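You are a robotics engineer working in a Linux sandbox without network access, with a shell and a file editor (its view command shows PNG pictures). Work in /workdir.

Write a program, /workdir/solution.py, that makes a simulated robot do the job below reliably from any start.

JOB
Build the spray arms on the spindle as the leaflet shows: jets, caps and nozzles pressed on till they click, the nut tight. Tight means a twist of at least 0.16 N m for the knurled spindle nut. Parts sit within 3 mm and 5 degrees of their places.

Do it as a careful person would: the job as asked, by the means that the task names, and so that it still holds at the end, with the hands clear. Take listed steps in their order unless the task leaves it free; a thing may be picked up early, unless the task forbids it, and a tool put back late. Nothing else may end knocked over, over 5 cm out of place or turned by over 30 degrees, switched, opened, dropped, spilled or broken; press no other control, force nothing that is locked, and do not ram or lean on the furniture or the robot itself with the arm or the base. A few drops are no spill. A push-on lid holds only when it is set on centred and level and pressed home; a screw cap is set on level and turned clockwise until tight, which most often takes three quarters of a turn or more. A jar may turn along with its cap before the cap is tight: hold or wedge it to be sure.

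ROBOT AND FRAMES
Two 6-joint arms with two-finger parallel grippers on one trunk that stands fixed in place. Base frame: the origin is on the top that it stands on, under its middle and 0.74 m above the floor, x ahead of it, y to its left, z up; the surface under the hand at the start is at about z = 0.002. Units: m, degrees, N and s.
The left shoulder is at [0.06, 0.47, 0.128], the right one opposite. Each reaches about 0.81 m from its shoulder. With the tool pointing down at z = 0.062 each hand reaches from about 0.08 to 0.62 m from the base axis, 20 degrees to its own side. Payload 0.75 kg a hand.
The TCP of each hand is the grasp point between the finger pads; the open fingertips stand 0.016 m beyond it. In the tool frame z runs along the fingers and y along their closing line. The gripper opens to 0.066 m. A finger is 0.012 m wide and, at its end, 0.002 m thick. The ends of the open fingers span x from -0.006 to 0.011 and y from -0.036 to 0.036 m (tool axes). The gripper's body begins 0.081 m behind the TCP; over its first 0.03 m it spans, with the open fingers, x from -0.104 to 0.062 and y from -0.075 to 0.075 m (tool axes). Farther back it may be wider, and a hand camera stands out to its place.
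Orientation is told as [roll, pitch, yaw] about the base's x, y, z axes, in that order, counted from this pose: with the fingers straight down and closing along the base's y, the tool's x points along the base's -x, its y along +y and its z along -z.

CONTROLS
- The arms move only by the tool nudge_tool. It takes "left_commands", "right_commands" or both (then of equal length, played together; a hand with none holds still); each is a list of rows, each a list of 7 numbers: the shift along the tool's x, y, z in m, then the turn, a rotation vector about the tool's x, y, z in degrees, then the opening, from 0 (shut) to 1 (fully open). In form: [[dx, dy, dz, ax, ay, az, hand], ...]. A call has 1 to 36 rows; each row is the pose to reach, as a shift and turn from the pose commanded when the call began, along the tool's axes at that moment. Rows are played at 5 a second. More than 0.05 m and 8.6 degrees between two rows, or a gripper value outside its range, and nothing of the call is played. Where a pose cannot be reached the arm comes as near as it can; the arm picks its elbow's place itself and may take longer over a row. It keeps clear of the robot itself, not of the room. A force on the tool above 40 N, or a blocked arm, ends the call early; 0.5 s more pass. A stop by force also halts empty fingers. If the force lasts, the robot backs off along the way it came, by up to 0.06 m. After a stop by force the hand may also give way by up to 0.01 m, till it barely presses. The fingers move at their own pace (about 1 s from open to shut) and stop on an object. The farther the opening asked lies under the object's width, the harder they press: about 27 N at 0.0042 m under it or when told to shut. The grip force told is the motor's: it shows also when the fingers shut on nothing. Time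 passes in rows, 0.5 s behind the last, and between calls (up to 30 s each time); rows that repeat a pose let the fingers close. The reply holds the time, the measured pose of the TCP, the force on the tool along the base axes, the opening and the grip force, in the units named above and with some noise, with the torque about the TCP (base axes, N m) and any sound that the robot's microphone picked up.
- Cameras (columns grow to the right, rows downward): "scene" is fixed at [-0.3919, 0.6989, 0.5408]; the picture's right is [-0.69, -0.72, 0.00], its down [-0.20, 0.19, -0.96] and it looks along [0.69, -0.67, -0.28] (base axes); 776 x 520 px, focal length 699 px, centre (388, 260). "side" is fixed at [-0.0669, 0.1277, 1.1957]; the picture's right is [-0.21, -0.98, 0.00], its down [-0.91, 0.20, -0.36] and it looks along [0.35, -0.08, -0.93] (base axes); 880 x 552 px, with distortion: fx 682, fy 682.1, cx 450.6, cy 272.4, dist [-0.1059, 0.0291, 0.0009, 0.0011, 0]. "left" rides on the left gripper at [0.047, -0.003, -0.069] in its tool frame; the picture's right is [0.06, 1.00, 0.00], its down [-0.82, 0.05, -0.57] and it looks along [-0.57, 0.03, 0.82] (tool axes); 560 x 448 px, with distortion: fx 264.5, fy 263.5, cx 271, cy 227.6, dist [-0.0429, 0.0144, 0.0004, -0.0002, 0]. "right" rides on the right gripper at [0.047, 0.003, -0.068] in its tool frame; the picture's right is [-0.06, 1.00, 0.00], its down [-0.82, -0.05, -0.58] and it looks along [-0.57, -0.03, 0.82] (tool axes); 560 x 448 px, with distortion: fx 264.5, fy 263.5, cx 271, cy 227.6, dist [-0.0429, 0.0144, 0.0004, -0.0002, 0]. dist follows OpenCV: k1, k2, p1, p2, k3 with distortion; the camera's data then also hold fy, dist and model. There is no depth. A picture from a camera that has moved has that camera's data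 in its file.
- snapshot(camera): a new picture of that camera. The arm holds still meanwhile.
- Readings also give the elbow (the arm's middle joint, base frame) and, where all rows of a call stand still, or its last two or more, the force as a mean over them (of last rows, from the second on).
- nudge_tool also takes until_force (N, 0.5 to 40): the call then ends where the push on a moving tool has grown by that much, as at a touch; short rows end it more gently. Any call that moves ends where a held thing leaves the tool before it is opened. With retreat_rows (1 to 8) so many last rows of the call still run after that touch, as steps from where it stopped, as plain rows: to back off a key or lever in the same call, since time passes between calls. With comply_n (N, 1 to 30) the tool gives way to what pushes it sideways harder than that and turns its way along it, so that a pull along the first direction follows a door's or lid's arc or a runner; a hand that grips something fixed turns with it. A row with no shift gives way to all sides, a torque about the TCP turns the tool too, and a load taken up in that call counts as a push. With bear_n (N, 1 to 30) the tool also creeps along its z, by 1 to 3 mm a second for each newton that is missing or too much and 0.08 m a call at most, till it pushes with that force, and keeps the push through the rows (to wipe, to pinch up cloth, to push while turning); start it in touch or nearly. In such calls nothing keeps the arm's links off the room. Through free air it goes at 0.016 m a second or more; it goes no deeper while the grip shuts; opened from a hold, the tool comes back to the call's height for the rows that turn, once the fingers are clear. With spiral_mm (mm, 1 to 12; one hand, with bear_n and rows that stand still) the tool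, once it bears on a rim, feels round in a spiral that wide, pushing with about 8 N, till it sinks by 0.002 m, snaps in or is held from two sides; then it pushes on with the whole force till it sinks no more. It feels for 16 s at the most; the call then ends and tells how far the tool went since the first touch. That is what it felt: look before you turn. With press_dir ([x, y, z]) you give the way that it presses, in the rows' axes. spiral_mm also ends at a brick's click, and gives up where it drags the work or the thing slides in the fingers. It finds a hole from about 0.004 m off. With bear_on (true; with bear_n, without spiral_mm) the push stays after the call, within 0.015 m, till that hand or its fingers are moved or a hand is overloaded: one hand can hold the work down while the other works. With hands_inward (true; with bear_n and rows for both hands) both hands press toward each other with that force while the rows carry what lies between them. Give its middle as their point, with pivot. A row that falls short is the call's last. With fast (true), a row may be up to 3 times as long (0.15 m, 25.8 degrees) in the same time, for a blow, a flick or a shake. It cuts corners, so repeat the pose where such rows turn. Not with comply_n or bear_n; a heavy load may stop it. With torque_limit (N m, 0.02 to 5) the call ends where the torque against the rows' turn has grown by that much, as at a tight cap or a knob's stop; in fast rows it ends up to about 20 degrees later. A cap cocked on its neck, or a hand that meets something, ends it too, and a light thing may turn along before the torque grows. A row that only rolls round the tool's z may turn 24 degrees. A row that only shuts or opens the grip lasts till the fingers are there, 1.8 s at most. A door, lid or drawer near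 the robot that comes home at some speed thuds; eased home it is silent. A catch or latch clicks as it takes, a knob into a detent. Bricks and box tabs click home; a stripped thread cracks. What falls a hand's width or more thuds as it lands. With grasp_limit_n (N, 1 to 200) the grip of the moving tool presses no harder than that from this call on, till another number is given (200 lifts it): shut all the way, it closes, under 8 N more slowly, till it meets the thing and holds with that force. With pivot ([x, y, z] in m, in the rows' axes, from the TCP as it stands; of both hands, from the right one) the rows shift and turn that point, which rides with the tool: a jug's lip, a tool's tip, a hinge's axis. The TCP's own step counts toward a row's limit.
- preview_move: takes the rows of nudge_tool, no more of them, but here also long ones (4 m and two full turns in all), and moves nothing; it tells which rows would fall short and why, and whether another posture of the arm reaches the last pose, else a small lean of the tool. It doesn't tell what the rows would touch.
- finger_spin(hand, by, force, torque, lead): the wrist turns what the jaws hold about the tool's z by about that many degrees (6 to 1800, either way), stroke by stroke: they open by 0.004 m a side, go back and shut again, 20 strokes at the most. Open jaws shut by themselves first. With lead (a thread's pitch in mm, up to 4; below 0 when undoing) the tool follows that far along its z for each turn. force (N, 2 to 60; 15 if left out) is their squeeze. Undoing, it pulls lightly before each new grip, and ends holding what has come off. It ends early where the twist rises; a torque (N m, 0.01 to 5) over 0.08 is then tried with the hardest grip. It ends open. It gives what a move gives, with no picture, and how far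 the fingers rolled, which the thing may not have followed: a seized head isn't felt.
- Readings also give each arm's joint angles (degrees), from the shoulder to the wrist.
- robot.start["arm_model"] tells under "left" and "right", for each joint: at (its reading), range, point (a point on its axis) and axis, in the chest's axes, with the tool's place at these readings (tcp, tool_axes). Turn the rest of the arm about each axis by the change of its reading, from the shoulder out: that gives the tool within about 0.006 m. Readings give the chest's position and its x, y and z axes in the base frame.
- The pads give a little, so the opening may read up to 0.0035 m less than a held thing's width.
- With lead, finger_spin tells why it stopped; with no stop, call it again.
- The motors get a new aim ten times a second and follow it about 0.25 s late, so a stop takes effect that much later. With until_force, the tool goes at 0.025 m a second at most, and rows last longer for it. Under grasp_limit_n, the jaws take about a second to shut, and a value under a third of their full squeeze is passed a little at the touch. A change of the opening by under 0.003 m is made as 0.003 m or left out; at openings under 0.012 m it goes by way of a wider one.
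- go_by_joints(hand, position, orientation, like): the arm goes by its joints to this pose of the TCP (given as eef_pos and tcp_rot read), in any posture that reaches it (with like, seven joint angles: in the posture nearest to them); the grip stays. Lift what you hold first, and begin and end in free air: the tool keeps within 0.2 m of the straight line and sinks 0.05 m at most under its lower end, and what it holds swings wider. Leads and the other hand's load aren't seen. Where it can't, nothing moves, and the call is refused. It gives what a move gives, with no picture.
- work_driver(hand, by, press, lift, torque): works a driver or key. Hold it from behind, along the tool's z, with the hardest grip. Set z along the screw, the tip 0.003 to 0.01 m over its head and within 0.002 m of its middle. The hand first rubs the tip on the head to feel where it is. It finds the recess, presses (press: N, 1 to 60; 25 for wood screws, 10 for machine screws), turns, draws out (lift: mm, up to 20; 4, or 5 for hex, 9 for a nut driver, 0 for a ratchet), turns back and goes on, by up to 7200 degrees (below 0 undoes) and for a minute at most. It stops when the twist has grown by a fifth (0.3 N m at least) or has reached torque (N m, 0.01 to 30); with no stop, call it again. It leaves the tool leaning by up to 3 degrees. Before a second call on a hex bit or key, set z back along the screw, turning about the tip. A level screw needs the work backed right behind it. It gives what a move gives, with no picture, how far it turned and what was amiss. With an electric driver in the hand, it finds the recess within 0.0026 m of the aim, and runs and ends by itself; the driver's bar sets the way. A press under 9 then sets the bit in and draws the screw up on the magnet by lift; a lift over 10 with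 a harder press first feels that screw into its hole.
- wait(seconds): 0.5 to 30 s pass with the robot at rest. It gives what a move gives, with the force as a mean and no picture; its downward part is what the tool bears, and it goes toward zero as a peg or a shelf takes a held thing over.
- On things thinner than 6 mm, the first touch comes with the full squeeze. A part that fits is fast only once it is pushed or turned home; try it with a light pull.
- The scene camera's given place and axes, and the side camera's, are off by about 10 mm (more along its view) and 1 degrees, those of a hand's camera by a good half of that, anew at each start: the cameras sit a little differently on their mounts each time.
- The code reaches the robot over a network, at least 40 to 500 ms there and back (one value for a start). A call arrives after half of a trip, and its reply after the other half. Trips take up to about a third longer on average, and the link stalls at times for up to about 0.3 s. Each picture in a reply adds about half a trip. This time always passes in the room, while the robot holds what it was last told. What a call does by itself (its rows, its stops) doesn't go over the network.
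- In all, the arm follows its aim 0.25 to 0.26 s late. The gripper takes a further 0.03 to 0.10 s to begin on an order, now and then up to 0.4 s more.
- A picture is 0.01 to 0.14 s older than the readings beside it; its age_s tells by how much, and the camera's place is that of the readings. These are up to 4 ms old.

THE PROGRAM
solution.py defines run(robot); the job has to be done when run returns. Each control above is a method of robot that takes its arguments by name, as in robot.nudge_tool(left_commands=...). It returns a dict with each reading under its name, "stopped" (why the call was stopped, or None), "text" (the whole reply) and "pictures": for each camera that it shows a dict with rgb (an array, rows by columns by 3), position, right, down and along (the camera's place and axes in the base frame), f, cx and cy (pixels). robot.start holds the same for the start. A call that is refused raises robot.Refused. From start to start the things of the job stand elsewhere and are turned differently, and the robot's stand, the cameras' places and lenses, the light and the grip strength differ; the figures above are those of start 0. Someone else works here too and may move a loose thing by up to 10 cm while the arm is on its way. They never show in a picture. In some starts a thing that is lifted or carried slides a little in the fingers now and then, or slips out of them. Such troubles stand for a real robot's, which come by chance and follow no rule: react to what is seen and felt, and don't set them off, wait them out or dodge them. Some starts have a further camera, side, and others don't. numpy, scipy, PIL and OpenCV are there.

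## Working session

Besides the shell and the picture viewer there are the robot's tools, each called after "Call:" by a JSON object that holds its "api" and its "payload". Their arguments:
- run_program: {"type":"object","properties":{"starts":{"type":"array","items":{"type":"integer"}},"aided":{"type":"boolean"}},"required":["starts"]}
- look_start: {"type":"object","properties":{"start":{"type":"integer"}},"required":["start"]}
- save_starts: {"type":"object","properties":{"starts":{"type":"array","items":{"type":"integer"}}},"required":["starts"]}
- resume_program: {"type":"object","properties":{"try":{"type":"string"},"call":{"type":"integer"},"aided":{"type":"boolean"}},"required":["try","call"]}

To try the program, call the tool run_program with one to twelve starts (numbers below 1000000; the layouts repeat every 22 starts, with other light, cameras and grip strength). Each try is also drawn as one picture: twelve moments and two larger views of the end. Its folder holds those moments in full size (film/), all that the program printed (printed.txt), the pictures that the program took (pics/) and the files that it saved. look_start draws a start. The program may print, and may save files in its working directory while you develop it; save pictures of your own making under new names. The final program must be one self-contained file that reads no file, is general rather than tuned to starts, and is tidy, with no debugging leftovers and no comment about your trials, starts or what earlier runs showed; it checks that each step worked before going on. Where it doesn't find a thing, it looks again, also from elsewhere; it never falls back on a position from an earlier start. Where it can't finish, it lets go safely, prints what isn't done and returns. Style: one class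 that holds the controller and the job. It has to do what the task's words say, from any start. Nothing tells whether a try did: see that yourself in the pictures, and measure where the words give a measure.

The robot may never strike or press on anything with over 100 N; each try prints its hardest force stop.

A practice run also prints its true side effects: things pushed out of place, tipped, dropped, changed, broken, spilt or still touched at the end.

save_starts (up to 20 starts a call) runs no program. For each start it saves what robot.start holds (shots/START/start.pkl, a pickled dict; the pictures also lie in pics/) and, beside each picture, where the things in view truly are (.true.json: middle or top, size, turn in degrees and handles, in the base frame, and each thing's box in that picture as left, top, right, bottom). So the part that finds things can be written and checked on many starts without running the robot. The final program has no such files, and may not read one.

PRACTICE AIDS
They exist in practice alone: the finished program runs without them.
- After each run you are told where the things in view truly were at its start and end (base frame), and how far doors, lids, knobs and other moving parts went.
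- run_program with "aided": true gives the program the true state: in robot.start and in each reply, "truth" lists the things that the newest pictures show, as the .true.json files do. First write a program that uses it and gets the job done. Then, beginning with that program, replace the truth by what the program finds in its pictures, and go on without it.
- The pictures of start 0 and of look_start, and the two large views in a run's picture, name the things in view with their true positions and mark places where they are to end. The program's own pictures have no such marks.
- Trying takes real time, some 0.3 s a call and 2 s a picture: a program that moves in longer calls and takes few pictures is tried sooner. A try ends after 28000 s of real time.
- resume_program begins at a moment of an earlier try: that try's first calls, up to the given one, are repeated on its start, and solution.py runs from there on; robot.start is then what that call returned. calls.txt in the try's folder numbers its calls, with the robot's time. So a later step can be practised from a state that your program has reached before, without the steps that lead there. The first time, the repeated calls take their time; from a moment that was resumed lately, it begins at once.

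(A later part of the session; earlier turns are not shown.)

```bash
cd /workdir && cat src/3_vision.py src/4_calib.py
```

```text
# ---------------------------------------------------------------- fitting shapes to pictures

def project(view, points):
    """Pixels of points, and whether each lies in the picture."""
    local = (points - view.camera[:3, 3]) @ view.camera[:3, :3]
    x, y = local[..., 0] / np.maximum(local[..., 2], 1e-3), local[..., 1] / np.maximum(local[..., 2], 1e-3)
    k1, k2, p1, p2, k3 = view.dist
    r2 = np.minimum(x * x + y * y, 4.0)
    gain = 1 + r2 * (k1 + r2 * (k2 + r2 * k3))
    u = view.lens[0, 0] * (x * gain + 2 * p1 * x * y + p2 * (r2 + 2 * x * x)) + view.lens[0, 2]
    v = view.lens[1, 1] * (y * gain + 2 * p2 * x * y + p1 * (r2 + 2 * y * y)) + view.lens[1, 2]
    rows, columns = view.lab.shape[:2]
    return np.stack([u, v], -1), (local[..., 2] > 0.01) & (u > 3) & (u < columns - 4) & (v > 3) & (v < rows - 4)


def sample(image, pixels):
    """Bilinear samples of an image at a 2-D array of pixels."""
    return cv2.remap(image, pixels.astype(np.float32), None, cv2.INTER_LINEAR, borderMode=cv2.BORDER_REPLICATE)


def cone(z0, z1, r0, r1=None, x=0.0, y=0.0, rims=(True, True)):
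    """Upright truncated cone, sizes in mm."""
    return SimpleNamespace(round=True, x=x * MM, y=y * MM, z0=z0 * MM, z1=z1 * MM, a=r0 * MM,
                           b=(r0 if r1 is None else r1) * MM, rims=rims)


def circle(z, r, x=0.0, y=0.0):
    """Mouth of a bore, which may lie a chamfer's depth under the surface; sizes in mm."""
    return cone(z, z, r, x=x, y=y, rims=(False, True))


def box(z0, z1, half_x, half_y, x=0.0, y=0.0, rims=(True, True)):
    """Upright box, sizes in mm."""
    return SimpleNamespace(round=False, x=x * MM, y=y * MM, z0=z0 * MM, z1=z1 * MM, a=half_x * MM, b=half_y * MM, rims=rims)


def hidden(shape, points, eye, margin=-0.15 * MM):
    """Whether a shape, grown by a margin, stands between the points and the eye (all in its frame)."""
    rays = eye - points
    rays = np.where(np.abs(rays) < 1e-9, 1e-9, rays)
    result = np.zeros(len(points), bool)
    for solid in shape:
        if solid.z1 - solid.z0 < 0.5 * MM:
            continue
        start = points - [solid.x, solid.y, 0]
        ends = (np.array([[solid.z0 - margin], [solid.z1 + margin]]) - start[:, 2]) / rays[:, 2]
        near, far = np.maximum(ends.min(0), 0), np.minimum(ends.max(0), 1)
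        if solid.round:
            slope = (solid.b - solid.a) / (solid.z1 - solid.z0)
            radius, growth = solid.a + margin + slope * (start[:, 2] - solid.z0), slope * rays[:, 2]
            a = rays[:, 0] ** 2 + rays[:, 1] ** 2 - growth ** 2
            b = start[:, 0] * rays[:, 0] + start[:, 1] * rays[:, 1] - radius * growth
            c = start[:, 0] ** 2 + start[:, 1] ** 2 - radius ** 2
            steps = np.array([near, far, np.clip(-b / np.maximum(a, 1e-12), near, far)])
            result |= (near < far) & ((a * steps ** 2 + 2 * b * steps + c).min(0) < 0)
        else:
            for axis, half in enumerate((solid.a + margin, solid.b + margin)):
                ends = (np.array([[-half], [half]]) - start[:, axis]) / rays[:, axis]
                near, far = np.maximum(near, ends.min(0)), np.minimum(far, ends.max(0))
            result |= near < far
    return result


def outline(shape, eye, step):
    """Points and tangents of a shape's edges as seen from the eye (all in its frame)."""
    points, tangents, sunk = [], [], []

    def line(start, end):
        start, span = np.array(start), np.subtract(end, start)
        length = np.linalg.norm(span)
        count = int(np.clip(length / step, 1, 40))
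        points.append(start + span * ((np.arange(count) + 0.5) / count)[:, None])
        tangents.append(np.tile(span / length, (count, 1)))

    for solid in shape:
        centre = np.array([solid.x, solid.y, 0])
        if solid.round:
            x, y, z = eye - centre
            for sharp, height, radius in zip(solid.rims, (solid.z0, solid.z1), (solid.a, solid.b)):
                angle = np.linspace(0, 2 * np.pi, int(np.clip(2 * np.pi * radius / step, 10, 48)), endpoint=False)
                if not sharp:
                    angle = angle[(x * np.cos(angle) + y * np.sin(angle) < radius) & (height > solid.z0)]
                points.append(centre + np.stack([radius * np.cos(angle), radius * np.sin(angle), 0 * angle + height], 1))
                tangents.append(np.stack([-np.sin(angle), np.cos(angle), 0 * angle], 1))
            if solid.z1 - solid.z0 > 1.5 * MM:
                cosine = (solid.a + (solid.b - solid.a) * (z - solid.z0) / (solid.z1 - solid.z0)) / max(np.hypot(x, y), 1e-6)
                for sign in (-1, 1) if abs(cosine) < 0.95 else ():
                    angle = np.arctan2(y, x) + sign * np.arccos(cosine)
                    out = np.array([np.cos(angle), np.sin(angle), 0])
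                    line(centre + solid.a * out + [0, 0, solid.z0], centre + solid.b * out + [0, 0, solid.z1])
        else:
            corners = centre + np.array([[1, 1, 0], [-1, 1, 0], [-1, -1, 0], [1, -1, 0]]) * [solid.a, solid.b, 0]
            for k in range(4):
                for wanted, z in zip(solid.rims, (solid.z0, solid.z1)):
                    if wanted:
                        line(corners[k - 1] + [0, 0, z], corners[k] + [0, 0, z])
                if solid.z1 - solid.z0 > 20 * MM:
                    line(corners[k] + [0, 0, solid.z0], corners[k] + [0, 0, solid.z1])
        sunk += [solid.z0 == solid.z1] * (sum(map(len, points)) - len(sunk))
    points, tangents = np.vstack(points), np.vstack(tangents)
    keep = ~hidden(shape, points + 1.5 * MM * np.outer(sunk, UP), eye)
    return points[keep], tangents[keep]


def surface(shape, step):
    """Points all over a shape's sides and tops, about a step apart."""
    def spread(low, high):
        return np.linspace(low, high, int((high - low) / step) + 2)

    points = []
    for solid in shape:
        if solid.round:
            rings = [(np.interp(z, (solid.z0, solid.z1), (solid.a, solid.b)), z) for z in spread(solid.z0, solid.z1)]
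            for radius, z in rings + [(radius, solid.z1) for radius in spread(0, solid.b)[:-1]]:
                angles = np.linspace(0, 2 * np.pi, int(2 * np.pi * radius / step) + 8, endpoint=False)
                points.append(np.stack([solid.x + radius * np.cos(angles), solid.y + radius * np.sin(angles), 0 * angles + z], 1))
        else:
            x, y, z = np.meshgrid(spread(-solid.a, solid.a), spread(-solid.b, solid.b), spread(solid.z0, solid.z1))
            outer = (np.abs(x) == solid.a) | (np.abs(y) == solid.b) | (z == solid.z1)
            points.append(np.stack([x + solid.x, y + solid.y, z], -1)[outer])
    return np.vstack(points)


def uncovered(view, points, pixels, covers):
    """Whether neither the fingers nor any of the covering things stand before the points."""
    free = sample(view.fingers, pixels[None])[0] == 0
    for cover in covers:
        back = inverse(cover.place)
        free &= ~hidden(cover.shape, carry(back, points), carry(back, view.camera[:3, 3]), 0.4 * MM)
    return free


def edge_points(view, shape, place, covers=()):
    """The edge points of a placed shape that a view can show: points (in the shape's frame), pixels and normals."""
    eye = carry(inverse(place), view.camera[:3, 3])
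    points, tangents = outline(shape, eye, 3 * np.linalg.norm(eye) / view.lens[0, 0])
    world = carry(place, points)
    pixels, keep = project(view, world)
    along = project(view, carry(place, points + 0.2 * MM * tangents))[0] - pixels
    normals = along[:, ::-1] * [1, -1] / (np.linalg.norm(along, axis=1, keepdims=True) + 1e-9)
    if keep.any():
        keep &= uncovered(view, world, pixels, covers)
    return points[keep], pixels[keep], normals[keep]


def find_edges(view, pixels, normals, reach):
    """Distance along each normal to the likeliest edge within reach (px), and that edge's strength."""
    steps = np.arange(-reach - 1.5, reach + 1.51, 0.5)
    line = pixels[:, None] + steps[:, None] * normals[:, None]
    side = normals[:, None, ::-1] * [1, -1]
    colour = (sample(view.lab, line) + sample(view.lab, line + side) + sample(view.lab, line - side)) / 3
    slope = np.linalg.norm(colour[:, 3:] - colour[:, :-3], axis=2)
    steps = (steps[3:] + steps[:-3]) / 2
    left, middle, right = slope[:, :-2], slope[:, 1:-1], slope[:, 2:]
    score = np.sqrt(middle) * ((middle >= left) & (middle > right)) * np.exp(-0.5 * (steps[1:-1] / reach) ** 2)
    rows, best = np.arange(len(pixels)), score.argmax(1)
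    left, middle, right = left[rows, best], middle[rows, best], right[rows, best]
    shift = 0.25 * (right - left) / np.maximum(2 * middle - left - right, 1e-6)
    return steps[1:-1][best] + np.clip(shift, -0.25, 0.25), middle * (score[rows, best] > 0)


def edge_scores(view, pixels, reach):
    """For each row of pixels, how well they lie on edges; reach holds the steps across those edges."""
    across, lengthwise = (np.linalg.norm(sample(view.lab, pixels + step) - sample(view.lab, pixels - step), axis=2)
                          for step in (reach, reach[:, ::-1] * [1, -1]))
    return ((across - lengthwise) / (across + lengthwise + 6)).mean(1)


def slide_shape(views, shape, place, span, covers=()):
    """The place, shifted level by up to span, at which most of a shape's edge points lie on edges."""
    shifts = np.mgrid[-10:11, -10:11].reshape(2, -1).T * span / 10
    score = np.zeros(len(shifts))
    for view in views:
        points, pixels, normals = edge_points(view, shape, place, covers)
        if len(points) >= 4:
            slopes = np.array([project(view, carry(place, points) + MM * unit)[0] - pixels for unit in np.eye(3)[:2]]) / MM
            score += edge_scores(view, pixels + np.tensordot(shifts, slopes, 1), max(1.0, 0.06 * span * np.abs(slopes).max()) * normals)
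    return pose([*shifts[np.argmax(score - 1e-3 * np.linalg.norm(shifts, axis=1))], 0]) @ place


def swing_shape(view, shape, place, span, covers):
    """The place, turned about its axis by up to span, at which most of a shape's edge points lie on edges."""
    ranked = [(-1.0, place)]
    for coarse in np.arange(-span, span + DEG, 6 * DEG):
        points, _, normals = edge_points(view, shape, place @ pose(rotation=turn(coarse * UP)), covers)
        outer = np.hypot(*points[:, :2].T) > 25 * MM
        if outer.sum() >= 20:
            places = [place @ pose(rotation=turn((coarse + fine) * UP)) for fine in np.arange(-3, 3, 0.2) * DEG]
            pixels = np.array([project(view, carry(turned, points[outer]))[0] for turned in places])
            ranked += zip(edge_scores(view, pixels, 2 * normals[outer]), places)
    return max(ranked, key=lambda pair: pair[0])[1]


def fit_shape(views, shape, place, doubt, reaches, covers=(), pivot=None):
    """Move a shape till its edges lie on those in the views.

    doubt holds how far off the given place may be: three lengths along its parent's axes, and three angles about them,
    round a pivot or else its own origin.
    Returns the new place and the share of the shape's edge points that found an edge there.
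    """
    state, share = np.zeros(6), 0.0
    weight, pivot = np.diag(1 / np.square(doubt)), place[:3, 3] if pivot is None else pivot

    def placed(change):
        return pose(pivot + change[:3], turn(change[3:])) @ pose(-pivot) @ place

    for reach in reaches:
        slopes, gaps, strengths = [], [], []
        for view in views:
            points, pixels, normals = edge_points(view, shape, placed(state), covers)
            if len(points) < 4:
                continue
            gap, strength = find_edges(view, pixels, normals, reach)
            moved = [project(view, carry(placed(state + 1e-5 * unit), points))[0] for unit in np.eye(6)]
            slopes.append(((np.array(moved) - pixels) * normals).sum(2).T / 1e-5)
            gaps.append(gap)
            strengths.append(strength)
        if not gaps:
            return place, 0.0
        slope, gap, strength = np.vstack(slopes), np.concatenate(gaps), np.concatenate(strengths)
        trust = np.clip((strength - 1.5) / 8, 0, 1)
        step = np.zeros(6)
        for scale in np.geomspace(reach, max(reach / 4, 0.4), 6):
            pull = trust / (1 + ((gap - slope @ step) / scale) ** 2) / max(scale, 1) ** 2
            step = np.linalg.solve(slope.T @ (slope * pull[:, None]) + weight, slope.T @ (pull * gap) - weight @ state)
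        state += step
        share = np.mean((np.abs(gap - slope @ step) < 0.8) & (strength > 2.5))
    return placed(state), share


def blot(mask, view, solid, place):
    """Mark in a mask where a placed solid covers a view."""
    pixels = project(view, carry(place, surface([solid], solid.a / 2)))[0]
    cv2.fillConvexPoly(mask, cv2.convexHull(np.int32(pixels)), 255)


def finger_mask(view, mount):
    """Where the fingers cover a view."""
    mask = np.zeros(view.rgb.shape[:2], np.uint8)
    corners = np.array([[-1, 0, 17], [9.5, 0, 17], [9.5, 2, 17], [23, 19, -38], [30, 70, -45], [-40, 70, -66], [-14, 4, -66]])
    for side in (-1, 1):
        local = carry(inverse(mount), (corners * MM + [0, view.width / 2, 0]) * [1, side, 1])
        cv2.fillPoly(mask, [np.int32((local / local[:, 2:]) @ view.lens[:2].T)], 255)
    return cv2.dilate(mask, np.ones((9, 9), np.uint8))


# ---------------------------------------------------------------- calibrating arm and camera

def rays_through(view, pixels):
    """Directions of pixels in the camera's frame, with z = 1."""
    flat = cv2.undistortPoints(np.reshape(pixels, (-1, 1, 2)).astype(float), view.lens, view.dist)[:, 0]
    return np.c_[flat, np.ones(len(flat))]


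def matched_rays(views):
    """Spots that two views both show: the views' numbers and the rays in each."""
    sift, found = cv2.SIFT_create(1500, contrastThreshold=0.02, enable_precise_upscale=True), []
    for view in views:
        spots, looks = sift.detectAndCompute(cv2.cvtColor(view.rgb, cv2.COLOR_RGB2GRAY), 255 - view.fingers)
        small = np.array([spot.size < 9 for spot in spots], bool)
        if small.sum() > 10:
            looks = np.sqrt(looks[small] / looks[small].sum(1, keepdims=True))
            found.append((rays_through(view, [spot.pt for spot in spots])[small], looks))
        else:
            found.append(None)
    result = []
    for i, j in combinations([k for k in range(len(views)) if found[k]], 2):
        likeness = found[i][1] @ found[j][1].T
        best, (second, first) = likeness.argmax(1), np.partition(likeness, -2, axis=1)[:, -2:].T
        a, b = found[i][0], found[j][0][best]
        keep = (1 - first < 0.55 * (1 - second)) & (likeness.argmax(0)[best] == np.arange(len(best)))
        keep &= np.linalg.norm(a - b, axis=1) > 0.01
        if keep.sum() >= 10:
            chosen = np.flatnonzero(keep)[::keep.sum() // 150 + 1]
            result.append((np.full(len(chosen), i), np.full(len(chosen), j), a[chosen], b[chosen]))
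    return [np.concatenate(column) for column in zip(*result)]


def ray_gaps(cameras, first, second, a, b):
    """By what angle each pair of rays fails to meet."""
    a, b = np.einsum("nij,nj->ni", cameras[first, :3, :3], a), np.einsum("nij,nj->ni", cameras[second, :3, :3], b)
    base = cameras[second, :3, 3] - cameras[first, :3, 3]
    across_a, across_b = np.cross(base, a), np.cross(base, b)
    size = (np.cross(across_a, cameras[second, :3, 2]) ** 2 + np.cross(across_b, cameras[first, :3, 2]) ** 2).sum(1)
    return (across_a * b).sum(1) / np.sqrt(size + 1e-12)


def meeting_points(cameras, first, second, a, b):
    """The points in the room at which pairs of rays meet at a fair angle."""
    good = np.abs(ray_gaps(cameras, first, second, a, b)) < 0.1 * DEG
    a, b = np.einsum("nij,nj->ni", cameras[first, :3, :3], a), np.einsum("nij,nj->ni", cameras[second, :3, :3], b)
    across = np.cross(a, b)
    depth = (np.cross(cameras[second, :3, 3] - cameras[first, :3, 3], b) * across).sum(1) / (across ** 2 + 1e-12).sum(1)
    good &= (depth > 0.05) & (np.linalg.norm(across, axis=1) > 0.12 * np.linalg.norm(a, axis=1) * np.linalg.norm(b, axis=1))
    return (cameras[first, :3, 3] + depth[:, None] * a)[good]
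```

```bash
cd /workdir && cat src/5_find.py src/6_plan.py src/7_survey.py
```

```text
# ---------------------------------------------------------------- the things of the job

def small_part(name, count, colour, grip, *shape):
    """A round part. Its colour is a hue (degrees) with a saturation, or a word; grip is how high the fingers' ends go."""
    return SimpleNamespace(name=name, count=count, colour=colour, grip=grip * MM, yaw=0.0, shape=list(shape), stubs=None,
                           radius=max(solid.a for solid in shape), height=max(solid.z1 for solid in shape))


def spray_arm(name, yaw, sag, bar, hub, top, stubs):
    """A bar along y with a hub, which the leaflet shows turned by yaw on the stand, where a press tips it by sag.

    Each stub is told by its distance from the hub, its radius, that of its mouth, and the part that goes on it.
    """
    fittings = {side * y * MM: part for y, _, _, part in stubs for side in (-1, 1)}
    stubs = {side * y * MM: [cone(bar.z1 / MM, top - 1.5, radius, y=side * y, rims=(True, False)), circle(top, mouth, y=side * y)]
             for y, radius, mouth, _ in stubs for side in (-1, 1)}
    return SimpleNamespace(name=name, count=1, colour=None, grip=6 * MM, yaw=yaw * DEG, radius=hub.a, height=hub.z1,
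                           sag=sag * DEG, bar=bar, stubs=stubs, stub_top=top * MM, fittings=fittings,
                           shape=[bar, hub, circle(hub.z1 / MM - 1, 6.1)] + sum(stubs.values(), []))


def tapered(radius, shoulder, top, top_radius, foot=0.0):
    return cone(foot, shoulder, radius, rims=(True, False)), cone(shoulder, top, radius, top_radius, rims=(False, True))


RING = small_part("bearing ring", 2, "white", 2.5, cone(1.1, 12, 16.9), circle(11.4, 6.15))
SLEEVE = small_part("spacer sleeve", 1, "black", 4, cone(1.1, 22, 11.85), circle(21.3, 6.25))
WASHER = small_part("thrust washer", 1, (29, 0.9), 2, cone(0.9, 8, 15), circle(7.5, 6.15))
CAP = small_part("flushing cap", 2, (150, 0.6), 3, *tapered(10.9, 14.6, 16.7, 9.8))
DRIVE_JET = small_part("drive jet", 2, (62, 0.78), 3.5, *tapered(8.4, 12.5, 18, 5), circle(18, 1.9))
WASH_JET = small_part("wash jet", 4, (-77, 0.78), 3.5, *DRIVE_JET.shape)
NOZZLE = small_part("rinse nozzle", 4, (96, 0.58), 3, *tapered(7, 10.4, 17.2, 4), circle(17.2, 0.95))
NUT = small_part("spindle nut", 1, "black", 8, cone(0, 7, 10.5), *tapered(15.6, 19.9, 22.1, 14.1, foot=7))
WASH_ARM = spray_arm("wash arm", 0, 0.6, box(0.4, 16.7, 13.8, 161.3), cone(0, 25.6, 21.8), 26,
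                     [(146, 5.8, 4.3, CAP), (112, 4.1, 2.2, DRIVE_JET), (80, 4.1, 2.2, WASH_JET), (48, 4.1, 2.2, WASH_JET)])
RINSE_ARM = spray_arm("rinse arm", 90, 2.2, box(0.2, 14.1, 7.8, 115), cone(0, 29.8, 17.7), 23.7,
                      [(100, 3.35, 1.3, NOZZLE), (55, 3.35, 1.3, NOZZLE)])
STAND = SimpleNamespace(name="stand", count=1, colour=None, radius=70 * MM, height=0.0, shape=[
    box(0, 7.1, 44, 54.6), box(0, 5.1, 14.4, 144.7), box(5, 50.5, 11.8, 9.6, y=130.1), box(5, 50.5, 11.8, 9.6, y=-130.1),
    cone(7, 14, 27.6, 20.7, rims=(True, False)), cone(14, 39.4, 20.7, rims=(False, True)), cone(39.4, 151.4, 5.8),
    cone(151.4, 164, 3.9, rims=(False, False)), circle(165.1, 3)])
KINDS = [WASH_ARM, RINSE_ARM, RING, WASHER, NUT, SLEEVE, CAP, DRIVE_JET, WASH_JET, NOZZLE]
COLLAR_TOP, SHAFT_TOP, SPINDLE_TOP = 40 * MM, 154 * MM, 166 * MM


def thing(kind, place, shape=None, step=4 * MM):
    shape = shape or kind.shape
    return SimpleNamespace(kind=kind, place=place, shape=shape, points=surface(shape, step), fittings={})


def cloud(things):
    return np.vstack([carry(item.place, item.points) for item in things])


def shifted(shape, y, z):
    return [SimpleNamespace(**{**vars(solid), "y": solid.y + y, "z0": solid.z0 + z, "z1": solid.z1 + z}) for solid in shape]


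def fitted_shape(kind, fittings):
    """An arm's shape with parts on its stubs; fittings tells their kinds by the stubs' places."""
    return kind.shape[:3] + [solid for y, stub in kind.stubs.items()
                             for solid in (shifted(fittings[y].shape, y, kind.bar.z1 + 1.2 * MM) if y in fittings else stub)]


def pressed(arm, y):
    """The place that an arm on the spindle takes under a press on its stub at y."""
    edge = np.array([0, np.sign(y) * arm.kind.radius, arm.kind.height / 2])
    return arm.place @ pose(edge, turn([-np.sign(y) * arm.kind.sag, 0, 0])) @ pose(-edge)


def middle(part):
    return carry(part.place, part.kind.height / 2 * UP)


def tilt(place):
    return np.arccos(np.clip(place[2, 2], -1, 1))


def on_its_side(place):
    return 45 * DEG < tilt(place) < 135 * DEG


# ---------------------------------------------------------------- finding things on the bench

CELL = 2 * MM
BENCH = np.stack(np.meshgrid(np.arange(0, 0.68, CELL), np.arange(-0.64, 0.22, CELL), [12 * MM], indexing="ij"), -1)[:, :, 0]
FREE_BENCH = (np.linalg.norm(BENCH - SHOULDERS["right"] * [1, 1, 0], axis=2) > 0.11) & (np.linalg.norm(BENCH, axis=2) > 0.07)


def doubts(x, y, z, tilt=0.01, yaw=0.01):
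    """For fit_shape, from mm and degrees."""
    return np.array([x * MM, y * MM, z * MM, tilt * DEG, tilt * DEG, yaw * DEG])


def bench_picture(views, covers):
    """The bench from straight above: for each cell, the median colour over the views that show it (else not a number)."""
    layers = np.empty((len(views), *BENCH.shape), np.float32)
    for layer, view in zip(layers, views):
        blocked = view.fingers.copy()
        for cover in covers:
            for solid in cover.shape:
                if cover.place[2, 3] + solid.z1 > 35 * MM:
                    blot(blocked, view, solid, cover.place)
        pixels, shown = project(view, BENCH)
        rays = BENCH - view.camera[:3, 3]
        shown &= (sample(blocked, pixels) == 0) & (rays[..., 2] < -0.5 * np.linalg.norm(rays, axis=2))
        layer[:] = np.where(shown[..., None], sample(view.lab, pixels), np.nan)
    layers.sort(axis=0)
    count = np.isfinite(layers).sum(0, keepdims=True)
    return (np.take_along_axis(layers, (count - 1) // 2, 0) + np.take_along_axis(layers, count // 2, 0))[0] / 2


def saturations(lab):
    """Hue and saturation as a complex number, which shadows hardly change."""
    return lab[..., 1] / (lab[..., 0] + 16) + 1j * (lab[..., 2] / (lab[..., 0] + 16))


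def likeness(lab, colour):
    """How well Lab colours match a part's, from 0 to 1."""
    tint = saturations(lab)
    if isinstance(colour, str):
        shade = (lab[..., 0] - 35) / 60 if colour == "white" else (55 - lab[..., 0]) / 22
        return np.nan_to_num(np.clip(shade, 0, 1) * np.exp(-(np.abs(tint) / 0.18) ** 4))
    tint = tint * np.exp(-1j * colour[0] * DEG) / colour[1]
    return np.nan_to_num(np.exp(-(np.minimum(tint.real - 1, 0) / 0.45) ** 4 - (np.angle(tint) / (17 * DEG)) ** 4))


def peaks(score, count, least):
    """The cells of a score's highest peaks."""
    cells = np.argwhere((score == maximum_filter(score, 11)) & (score > least))
    return [tuple(cell) for cell in cells[np.argsort(-score[tuple(cells.T)])[:count]]]


def spots_by_colour(picture, kind):
    """Where a patch of a round part's colour and size stands out."""
    away = np.hypot(*np.mgrid[-13:14, -13:14]) * CELL
    inside = (away < 0.85 * kind.radius) & (away > 7 * MM if kind is RING else True)
    outside = (away > kind.radius + 2 * MM) & (away < kind.radius + 8 * MM)
    bore = away < 4 * MM if kind is RING else outside
    score = cv2.filter2D(likeness(picture, kind.colour), -1, inside / inside.sum() - 0.5 * (outside / outside.sum() + bore / bore.sum()))
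    return [pose(BENCH[cell] * [1, 1, 0]) for cell in peaks(score * FREE_BENCH, kind.count + 10, 0.08)]


def spots_by_outline(picture, kind, lie):
    """Where, and turned how, the edges run as those of a long thing do that lies like this."""
    slopes = cv2.Sobel(picture, -1, 0, 1) + 1j * cv2.Sobel(picture, -1, 1, 0)
    field = np.nan_to_num((slopes ** 2).sum(2))
    field /= np.abs(field) + 30 ** 2
    field = [cv2.GaussianBlur(half, None, 1) for half in (field.real, field.imag)]
    points, tangents = outline(kind.shape[:3], carry(inverse(lie), 10 * UP), 4 * MM)
    points, tangents = carry(lie, points), tangents @ lie[:3, :3].T
    yaws, scores = np.arange(-90, 90, 2.5) * DEG, []
    for yaw in yaws:
        cells = np.round(points @ turn(yaw * UP).T / CELL).astype(int) + 85
        pattern = np.zeros((171, 171), complex)
        pattern[cells[:, 0], cells[:, 1]] = -((tangents[:, 0] + 1j * tangents[:, 1]) * np.exp(1j * yaw)) ** 2 / len(points)
        scores.append(cv2.filter2D(field[0], -1, pattern.real) + cv2.filter2D(field[1], -1, pattern.imag))
    best = np.argmax(scores, 0)
    return [pose(BENCH[cell] * [1, 1, 0], turn(yaws[best[cell]] * UP)) @ lie for cell in peaks(np.max(scores, 0), 6, 0.1)]


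def colour_share(views, kind, place, covers=()):
    """How much of a placed part shows its colour."""
    if kind.colour is None:
        return 1.0
    angles = np.arange(12) * 30 * DEG
    points = carry(place, [[0.7 * kind.radius * np.cos(angle), 0.7 * kind.radius * np.sin(angle), share * kind.height]
                           for angle in angles for share in (0.5, 0.8)])
    shares = []
    for view in views:
        pixels, shown = project(view, points)
        shown &= uncovered(view, points, pixels, covers)
        shares += list(likeness(sample(view.lab, pixels[None])[0], kind.colour)[shown])
    return np.mean(shares) if len(shares) >= 8 else 0.0


def crispness(views, kind, place, covers):
    """How well a placed thing's edges stand out in the views, from 0 to 1."""
    edges = [(view, *edge_points(view, kind.shape, place, covers)[1:]) for view in views]
    total = sum(len(pixels) * edge_scores(view, pixels[None], 1.5 * normals)[0] for view, pixels, normals in edges if len(pixels))
    return np.clip(total / (0.4 * max(sum(len(pixels) for _, pixels, _ in edges), 20)), 0, 1)


def nearest_views(views, point, count=6):
    """The views that show a point from nearest."""
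    shown = []
    for view in views:
        pixel, inside = project(view, point[None])
        if inside[0] and not sample(view.fingers, pixel[None])[0, 0] and np.linalg.norm(view.camera[:3, 3] - point) < 0.48:
            shown.append(view)
    return sorted(shown, key=lambda view: np.linalg.norm(view.camera[:3, 3] - point))[:count]


def locate(views, kind, place, span, covers):
    """The true place of a thing that lies within span of a guess, and how sure that is, from 0 to 1."""
    place = slide_shape(views, kind.shape, place, span, covers)
    if kind.colour is None:
        doubt, reaches = doubts(2, 2, 2, tilt=4 if on_its_side(place) else 0.5, yaw=3), (6, 4, 2.5, 1.5)
    else:
        doubt, reaches = doubts(2, 2, 1, tilt=5, yaw=15 if on_its_side(place) else 0.01), (4, 2.5, 1.5, 1.5)
    place, share = fit_shape(views, kind.shape, place, doubt, reaches, covers)
    return place, share * crispness(views, kind, place, covers) * min(1.0, 2 * colour_share(views, kind, place, covers))


def lying(kind, yaw):
    """The place of a part that lies on its side at the origin."""
    rotation = turn(yaw * UP) @ turn([0, -np.pi / 2, 0])
    return pose(kind.radius * UP - rotation[:, 2] * kind.height / 2, rotation)


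def ways_to_lie(kind, spot):
    """The places that a fallen round part may have at a spot: on its head, or on its side."""
    ways = [] if kind in (RING, WASHER, SLEEVE) else [pose(spot + kind.height * UP, DOWNWARD)]
    return ways + [pose(spot) @ lying(kind, yaw) for yaw in np.arange(0, 360, 30) * DEG]


def sightings(views, picture, kind, covers, fallen=False):
    """The places where a thing of that kind seems to be, each with a score from 0 to 1, the best first."""
    lies, found = [pose()] + [lying(kind, yaw) for yaw in (0, np.pi) if fallen], []
    for spot in spots_by_colour(picture, kind) if kind.colour else sum((spots_by_outline(picture, kind, lie) for lie in lies), []):
        near = nearest_views(views, spot[:3, 3] + 10 * MM * UP, 4 if fallen else 6)
        ways = [spot] + (ways_to_lie(kind, spot[:3, 3]) if fallen and kind.colour else [])
        span = (26 if on_its_side(spot) else 15) * MM
        place, score = max((locate(near, kind, way, span, covers) for way in ways), key=lambda result: result[1])
        found.append((score * min(1.0, 0.5 + 0.25 * len(near)), place))
    found.sort(key=lambda sighting: -sighting[0])
    return [(score, place) for k, (score, place) in enumerate(found)
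            if all(flat_distance(place[:3, 3], other[:3, 3]) > kind.radius for _, other in found[:k])]


# ---------------------------------------------------------------- keeping clear

# The hand, in mm along the tool's axes; "back" counts from the fingers' ends.
FINGER_BACK, FINGER_FRONT, FINGER_REAR, FINGER_THICKNESS = np.array([[0, 55, 70, 89], [-1, -20, -27, -27], [9.5, 24, 30, 30],
                                                                     [2.5, 20, 23, 30]]) * MM
HAND_BLOCKS = np.array([[[-32, -78, 89], [32, 78, 135]], [[35, -18, 78], [64, 18, 120]],
                        [[-106, -28, 103], [0, 28, 180]], [[-35, -35, 135], [35, 35, 240]]]) * MM
ROBOT_BASES = np.vstack([surface([cone(0, 12, 108), cone(12, 90, 72)], 6 * MM) + SHOULDERS["right"] * [1, 1, 0],
                         surface([cone(0, 100, 48), cone(100, 300, 25, x=-15)], 6 * MM)])


def leaflet(points, eye):
    """A slab in the place of the printed sheet that stands among these points, facing the eye; a list of one, or of none."""
    points = points[(points[:, 2] > 0.04) & (points[:, 2] < 0.4) & (np.linalg.norm(points - eye, axis=1) < 1.1)]
    if len(points) < 200:
        return []
    trios = points[np.random.default_rng(0).integers(len(points), size=(200, 3))]
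    normals = np.cross(trios[:, 1] - trios[:, 0], trios[:, 2] - trios[:, 0]) + 1e-12
    normals /= np.linalg.norm(normals, axis=1, keepdims=True)
    within = np.abs(normals @ points.T - (normals * trios[:, 0]).sum(1, keepdims=True)) < 2 * MM
    sheet = points[within[np.argmax(within.sum(1) * (np.abs(normals[:, 2]) < 0.9))]]
    sheet = sheet[cKDTree(sheet).query(sheet, 15)[0][:, -1] < 20 * MM]
    if len(sheet) < 100:
        return []
    normal = np.linalg.svd(sheet - sheet.mean(0), full_matrices=False)[2][2]
    normal *= np.sign(normal @ (eye - sheet[0]))
    level = np.cross(UP, normal) / np.linalg.norm(np.cross(UP, normal))
    frame = pose(sheet.mean(0), np.array([level, np.cross(normal, level), normal]).T)
    low, high = np.percentile(carry(inverse(frame), sheet)[:, :2] / MM, [0.2, 99.8], axis=0) + [[-16, 0], [16, 25]]
    low[1] = -frame[2, 3] / frame[2, 1] / MM
    return [thing(None, frame, [box(-25, 1, *(high - low) / 2, *(high + low) / 2)], 7 * MM)]


def clutter(picture, known):
    """Points over the brightly coloured patches of the bench that belong to none of the known points."""
    coloured = cv2.erode(np.uint8(np.nan_to_num(np.abs(saturations(picture))) > 0.45), np.ones((2, 2)))[::2, ::2] > 0
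    cells = BENCH[::2, ::2][coloured]
    cells = cells[cKDTree(known[:, :2]).query(cells[:, :2])[0] > 14 * MM]
    return np.vstack([cells, cells + 18 * MM * UP])


def plain_cells(picture, centre):
    """The cells of the bench that lie well within the even, unbroken surface round a point."""
    colours, away = np.nan_to_num(picture), np.linalg.norm(BENCH - centre, axis=2)
    plain = np.linalg.norm((colours - np.median(colours[away < 0.13], axis=0)) * [0.4, 1, 1], axis=2) < 8
    margin = cv2.distanceTransform(np.uint8(plain), cv2.DIST_L2, 3) * CELL
    patches = cv2.connectedComponents(np.uint8(margin > 5 * MM))[1]
    return BENCH[np.isin(patches, patches[away < 0.2]) & (margin > 22 * MM) & (away < 0.29)][::5] * [1, 1, 0]


def block_gap(points, low, high):
    """Distance of the nearest point from a block; below zero inside it."""
    beyond = np.maximum(low - points, points - high)
    return (np.linalg.norm(np.maximum(beyond, 0), axis=1) + np.minimum(beyond.max(1), 0)).min(initial=1.0)


def hand_gap(points, tool, opening):
    """How far the hand at this pose keeps from the points, and its body from the bench."""
    local = carry(inverse(tool), points) * [1, 1, -1] + TIPS[2] * UP
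    local = local[np.abs(local - 0.1 * UP).max(1) < 0.15]
    front, rear, thickness = (np.interp(local[:, 2], FINGER_BACK, size) for size in (FINGER_FRONT, FINGER_REAR, FINGER_THICKNESS))
    zero = 0 * front
    finger = block_gap(np.c_[local[:, 0], np.abs(local[:, 1]) - opening / 2, local[:, 2]],
                       np.c_[front, zero, zero], np.c_[rear, thickness, zero + FINGER_BACK[-1]])
    lowest = carry(tool, np.array([[-106, 0, -88], [64, 0, -61]]) * MM)[:, 2].min()
    return min(finger, lowest, *(block_gap(local, *block) for block in HAND_BLOCKS))


def forearm_gap(points, base, joints):
    elbow, wrist = carry(base, chain(joints)[1][[2, 4]])
    shares = np.clip((points - elbow) @ (wrist - elbow) / FOREARM ** 2, 0, 1)
    return np.linalg.norm(points - elbow - shares[:, None] * (wrist - elbow), axis=1).min(initial=1.0) - 30 * MM


# ---------------------------------------------------------------- controller and job

# Where the hand looks over the bench from: x, y, z of its fingers' ends (m), yaw and lean (degrees).
SURVEY = [(0.22, -0.47, 0.24, 0, -10), (0.32, -0.50, 0.22, 0, 0), (0.36, -0.47, 0.15, 15, 30), (0.42, -0.48, 0.22, 10, 10),
          (0.38, -0.42, 0.22, 80, 0), (0.32, -0.45, 0.25, 45, 15), (0.44, -0.36, 0.22, 0, 10), (0.30, -0.36, 0.30, -20, 15),
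          (0.18, -0.33, 0.22, 0, -10), (0.10, -0.29, 0.23, 30, -5), (0.12, -0.20, 0.22, 0, -10), (0.24, -0.22, 0.23, 0, 0),
          (0.33, -0.22, 0.23, 0, 0), (0.30, -0.25, 0.33, 0, 25), (0.43, -0.22, 0.23, 10, 12), (0.36, -0.14, 0.23, -75, 0),
          (0.33, -0.10, 0.24, -45, 15), (0.41, -0.08, 0.21, 15, 20), (0.41, -0.06, 0.16, -10, 25), (0.38, -0.02, 0.20, 50, 22),
          (0.30, 0.02, 0.20, 55, 20), (0.31, -0.06, 0.21, 0, 5), (0.22, -0.06, 0.21, 0, 0), (0.15, -0.10, 0.21, 0, -5),
          (0.20, -0.16, 0.23, 100, 0), (0.25, -0.30, 0.23, 150, 0)]
SURVEYS = {"right": SURVEY,
           "left": [(x, -y, max(z, 0.2), -yaw, lean) for x, y, z, yaw, lean in SURVEY[1:8] + SURVEY[11:23]]
           + [(0.20, -0.04, 0.22, -55, 15), (0.26, -0.07, 0.21, -75, 25), (0.33, -0.05, 0.21, -90, 20)]}

# What the leaflet puts on the spindle, from below.
STACK = [RING, WASH_ARM, SLEEVE, RING, RINSE_ARM, WASHER]
SURE = 0.5  # the score from which a thing counts as seen
PADS = TIPS - 4 * MM * UP  # the middle of the grip, in the tool frame


def seat_height(count):
    """How high the stack is with so many parts."""
    return COLLAR_TOP + sum(round(kind.height, 3) for kind in STACK[:count])


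def crosswise(kind, place):
    """Whether a part at that place in the tool's frame is an arm that runs between the fingers."""
    return bool(kind.stubs) and abs(place[1, 1]) < 0.7


def centred_in_fingers(kind, place):
    """A part's place in the tool's frame, once the fingers have closed on it."""
    axis = place[:3, 2] * [1, 0, 1] / np.hypot(place[0, 2], place[2, 2])
    centre = carry(place, kind.height / 2 * UP) * [1, 0, 1] + [0, 0.7 * MM, 0]
    rotation = np.array([np.cross([0, 1, 0], axis), [0, 1, 0], axis]).T
    return pose(centre - axis * kind.height / 2, rotation @ turn(np.pi / 2 * crosswise(kind, place) * UP))
```

```bash
cd /workdir && cat src/8_control.py
```

```text
class Builder:
    """Drives one of the robot's arms, finds the parts with its camera and builds them up."""

    def __init__(self, robot, side):
        self.robot, self.side, self.shoulder, self.helper = robot, side, SHOULDERS[side], None
        self.base, self.offsets, self.flex = pose(self.shoulder), np.zeros(6), np.zeros(6)
        self.lags = np.array([[-0.14, -0.12, -0.94, -0.24, -0.26, -0.2], [0.1, -0.14, -0.08, 0.22, 0.25, 0.18]]) * DEG
        self.opening = FULL_OPENING
        self.clicks = 0
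        self.note(robot.start)
        picture = robot.start["pictures"][side]
        axes = Rotation.from_matrix(np.array([picture["right"], picture["down"], picture["along"]]).T).as_matrix()
        self.mount = self.told_mount = inverse(self.tool) @ pose(picture["position"], axes)
        self.aim = self.joints
        self.stand, self.held = None, None  # the place of what is held is told in the tool's frame
        self.loose, self.stack, self.fixed, self.planned = [], [], [], []
        self.lost_at, self.empty_spots, self.failed_grips, self.faults = self.tips, [], [], []
        self.clutter, self.free_spots = ROBOT_BASES, np.zeros((0, 3))

    # ------------------------------------------------------------ state of the arm

    def note(self, reply):
        """Take in the readings of a reply."""
        self.reply = reply
        rotation = Rotation.from_euler("xyz", self.reading("tcp_rot"), degrees=True).as_matrix() @ DOWNWARD
        self.joints = joint_angles(pose(self.reading("eef_pos") - self.shoulder, rotation))
        self.width = self.reading("gripper_width")
        self.clicks += sum("snap" in line or "click" in line for line in reply["text"].splitlines() if line.startswith("heard"))

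    def reading(self, name):
        return self.reply[f"{self.side}_{name}"]

    def true_pose(self, joints):
        return self.base @ chain(joints + self.offsets + self.flex * own_weight(joints))[0]

    def joints_for(self, tool):
        joints = joint_angles(inverse(self.base) @ tool) - self.offsets
        return joints - self.flex * own_weight(joints)

    def reaches(self, tool):
        joints = self.joints_for(tool)
        return np.all(joints > JOINT_RANGE[0]) and np.all(joints < JOINT_RANGE[1])

    @property
    def tool(self):
        return self.true_pose(self.joints)

    @property
    def tips(self):
        return carry(self.tool, TIPS)

    def friction_band(self, joints):
        """How far a joint's aim has to lead for the joint to turn backward, and forward."""
        band = self.lags.copy()
        band[0, 1] -= 0.28 * DEG * own_weight(joints)[1]
        return band

    # ------------------------------------------------------------ moving

    def rows(self, aims):
        """The rows that lead to these joint aims, as an argument for the robot."""
        shifts = [inverse(chain(self.aim)[0]) @ chain(aim)[0] for aim in aims]
        rows = [[*shift[:3, 3], *turn_vector(shift[:3, :3]) / DEG, min(self.opening / FULL_OPENING, 1)] for shift in shifts]
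        return {f"{self.side}_commands": np.array(rows).tolist()}

    def play(self, aims):
        """Lead the motors through these joint aims; False if the robot stopped the move."""
        steps = []
        for before, after in zip([self.aim] + aims, aims):
            step = inverse(chain(before)[0]) @ chain(after)[0]
            count = int(max(np.linalg.norm(step[:3, 3]) / (45 * MM), np.linalg.norm(turn_vector(step[:3, :3])) / (8 * DEG))) + 1
            steps += list(np.linspace(before, after, count + 1)[1:])
        while steps:
            batch, steps = steps[:36], steps[36:]
            self.note(self.robot.nudge_tool(**self.rows(batch)))
            self.aim = batch[-1]
            stopped = self.reply["stopped"] or "out of reach" in self.reply["text"]
            if self.held and not self.opening and not self.grips():
                raise Trouble(f"the {self.held.kind.name} has slipped out of the fingers")
            if stopped:
                debug("STOP", stopped, self.reading("ft_force"))
                self.relax()
                return False
        return True

    def grips(self):
        return self.width > min(2 * self.held.kind.radius, self.held.kind.height) - 4 * MM

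    def relax(self):
        """Set the motors' aim anew, so that the arm rests where it is."""
        self.aim = self.joints + self.friction_band(self.joints).mean(0)
        tool = chain(self.aim)[0]
        angles = Rotation.from_matrix(tool[:3, :3] @ DOWNWARD).as_euler("xyz", degrees=True)
        try:
            self.note(self.robot.go_by_joints(hand=self.side, position=(tool[:3, 3] + self.shoulder).tolist(),
                                              orientation=angles.tolist(), like=self.reading("joint angles")))
        except self.robot.Refused:
            debug("RELAX REFUSED")
            self.aim = self.joints

    def path(self, start, goal, pace):
        """Joint angles that take the fingers' ends along a straight line, easing in and out."""
        first, last = self.joints_for(start), self.joints_for(goal)
        ends = carry(start, TIPS), carry(goal, TIPS)
        swing = max(np.abs(last - first).max(), np.linalg.norm(turn_vector(start[:3, :3].T @ goal[:3, :3])))
        count = int(1.25 * max(np.linalg.norm(ends[1] - ends[0]) / pace, swing / (7 * DEG))) + 1
        shares = np.arange(1, count + 1) / count
        result = []
        for share in shares - np.sin(2 * np.pi * shares) / (10 * np.pi):
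            rotation = self.true_pose(first + share * (last - first))[:3, :3]
            result.append(self.joints_for(pose(ends[0] + share * (ends[1] - ends[0]) - rotation @ TIPS, rotation)))
        return result

    def move(self, *goals, pace=30 * MM):
        """Go through poses of the tool, leading each joint by what its friction and load take."""
        lead, joints, aims, last = self.aim - self.joints, self.joints, [], np.zeros(6)
        for start, goal in zip((self.tool,) + goals, goals):
            for ahead in self.path(start, goal, pace):
                change, band = ahead - joints, self.friction_band(ahead)
                lead = lead + np.clip(np.abs(change) / (0.05 * DEG), 0, 1) * (np.where(change > 0, band[1], band[0]) - lead)
                joints, last = ahead, change if np.abs(change).max() > 0.01 * DEG else last
                aims.append(joints + lead)
        if not self.play(aims):
            raise Trouble("the hand met something")
        for joint in np.flatnonzero(np.abs(last) > 0.3 * DEG):
            self.lags[int(last[joint] > 0), joint] += 0.1 * np.clip(joints[joint] - self.joints[joint], -0.5 * DEG, 0.5 * DEG)

    def settle(self, goal, sideways=2 * MM, upright=2.5 * MM):
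        """Come down to a pose, and correct till the fingers' ends are that near it."""
        target, bias = carry(goal, TIPS), np.zeros(3)
        self.move(goal, goal, pace=7 * MM)
        for _ in range(9):
            aside, above = np.linalg.norm(self.miss(TIPS, target)), self.tips[2] - target[2]
            debug("    settle", (self.tips - target) / MM)
            if aside > 4 * MM or above < -upright - 0.4 * MM:
                bias += 0.5 * (target - self.tips)
                self.move(*[lifted(goal, 12 * MM)] * 2, *[pose(bias) @ goal] * 2, pace=4 * MM)
            elif aside > sideways:
                self.slacken()
                self.trim(TIPS, target, 0.7 * sideways)
            elif above < upright or self.sink(above):
                return
        if np.linalg.norm(self.tips - target) > upright + 2 * MM:
            raise Trouble("the hand does not get to its place")

    def slopes(self, point):
        """How a point of the tool moves with each joint."""
        return self.base[:3, :3] @ point_slopes(self.joints + self.offsets, point)

    def miss(self, point, goal):
        """By how much a point of the tool would miss a goal if the shoulder alone lowered it."""
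        gap, arc = goal - carry(self.tool, point), self.slopes(point)[:, 1]
        return (gap - arc * gap[2] / arc[2])[:2]

    def slacken(self):
        """Aim waist, shoulder and elbow at where they are, so that their friction holds them."""
        band = self.friction_band(self.joints)
        lead = np.r_[band[:, 0].mean(), band[1, 1] - 0.4 * DEG, band[:, 2].mean()]
        self.play([np.r_[self.joints[:3] + lead, self.aim[3:]]])

    def trim(self, point, goal, within):
        """Bring a point of the tool over a goal with the wrist alone, shaking its joints free of their friction."""
        for _ in range(6):
            gap = self.miss(point, goal)
            if np.linalg.norm(gap) < within:
                return True
            slopes, band = self.slopes(point)[:2, 3:5], self.friction_band(self.joints)
            change = np.linalg.solve(slopes, gap)
            loose = np.r_[0, 0, 0, np.abs(change) * np.linalg.norm(slopes, axis=0) > 0.6 * within, 0]
            rest = np.where(loose, self.joints + band.mean(0) + np.r_[0, 0, 0, change, 0], self.aim)
            rest[1] = min(self.aim[1], self.joints[1] + band[1, 1] - 0.4 * DEG)
            self.play([rest + loose * swing * DEG for swing in (0.55, -0.45, 0.35, -0.27, 0.19, -0.1, 0)])
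        return False

    def sink(self, depth):
        """Lower the hand with the shoulder alone, so that it keeps its line; True if something holds it up."""
        lever, free = -self.slopes(TIPS)[2, 1], self.friction_band(self.joints)[1, 1]
        start, count = max(self.aim[1], self.joints[1] + free - 0.1 * DEG), int(depth / (2.6 * MM)) + 1
        aims = [np.r_[self.aim[0], start + depth * k / count / lever, self.aim[2:]] for k in range(1, count + 1)]
        self.play(aims + aims[-1:])
        return self.aim[1] - self.joints[1] - free > 0.5 * DEG

    def wiggle(self, angle):
        """Lead the fingers' ends round a small circle with the wrist."""
        self.play([self.aim + angle * np.r_[0, 0, 0, np.cos(phase), np.sin(phase), 0] for phase in np.arange(9) * 60 * DEG] + [self.aim])

    def bear(self, line, force):
        """Push with about that force (N) straight down the line through a pose; False if the robot stopped it."""
        joints = self.joints_for(lifted(line, self.tips[2] - carry(line, TIPS)[2]))
        band = self.friction_band(joints)
        aim = joints + band.mean(0) - force * self.slopes(TIPS)[2] / STIFFNESS
        aim[1] += (band[1, 1] - band[0, 1]) / 2
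        return self.play([(self.aim + aim) / 2, aim, aim])

    def roll(self, angle, step, **limits):
        """Turn the last joint alone to an angle, by that much a row; False if the twist stopped it."""
        count = min(int(abs(angle - self.aim[5]) / step) + 1, 36)
        rows = [[0, 0, 0, 0, 0, turned / DEG, min(self.opening / FULL_OPENING, 1)]
                for turned in np.linspace(0, angle - self.aim[5], count + 1)[1:].tolist()]
        self.note(self.robot.nudge_tool(**{f"{self.side}_commands": rows}, **limits))
        self.aim = np.r_[self.aim[:5], angle]
        return not self.reply["stopped"]

    def set_fingers(self, opening):
        self.opening = opening
        self.play([self.aim])

    # ------------------------------------------------------------ looking

    def look(self):
        """A view through the hand's camera, once the arm has come to rest."""
        self.note(self.robot.wait(seconds=0.5))
        picture = self.robot.snapshot(camera=self.side)["pictures"][self.side]
        rgb = np.ascontiguousarray(picture["rgb"])
        lens = np.array([[picture["f"], 0, picture["cx"]], [0, picture.get("fy", picture["f"]), picture["cy"]], [0, 0, 1]])
        view = SimpleNamespace(rgb=rgb, lab=cv2.cvtColor(rgb.astype(np.float32) / 255, cv2.COLOR_RGB2Lab), lens=lens,
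                               dist=np.array(picture.get("dist", np.zeros(5)), float), joints=self.joints, width=self.width)
        self.placed(view)
        for solid in self.held.shape if self.held else ():
            blot(view.fingers, view, solid, self.tool @ self.held.place)
        view.fingers = cv2.dilate(view.fingers, np.ones((5, 5), np.uint8)) if self.held else view.fingers
        return view

    def placed(self, view):
        """Give a view its camera's place as it is known by now."""
        view.camera, view.fingers = self.true_pose(view.joints) @ self.mount, finger_mask(view, self.mount)
        return view

    def from_hand(self, view):
        """The view, told in the tool's frame."""
        return SimpleNamespace(**{**vars(view), "camera": self.mount, "fingers": finger_mask(view, self.mount)})
```

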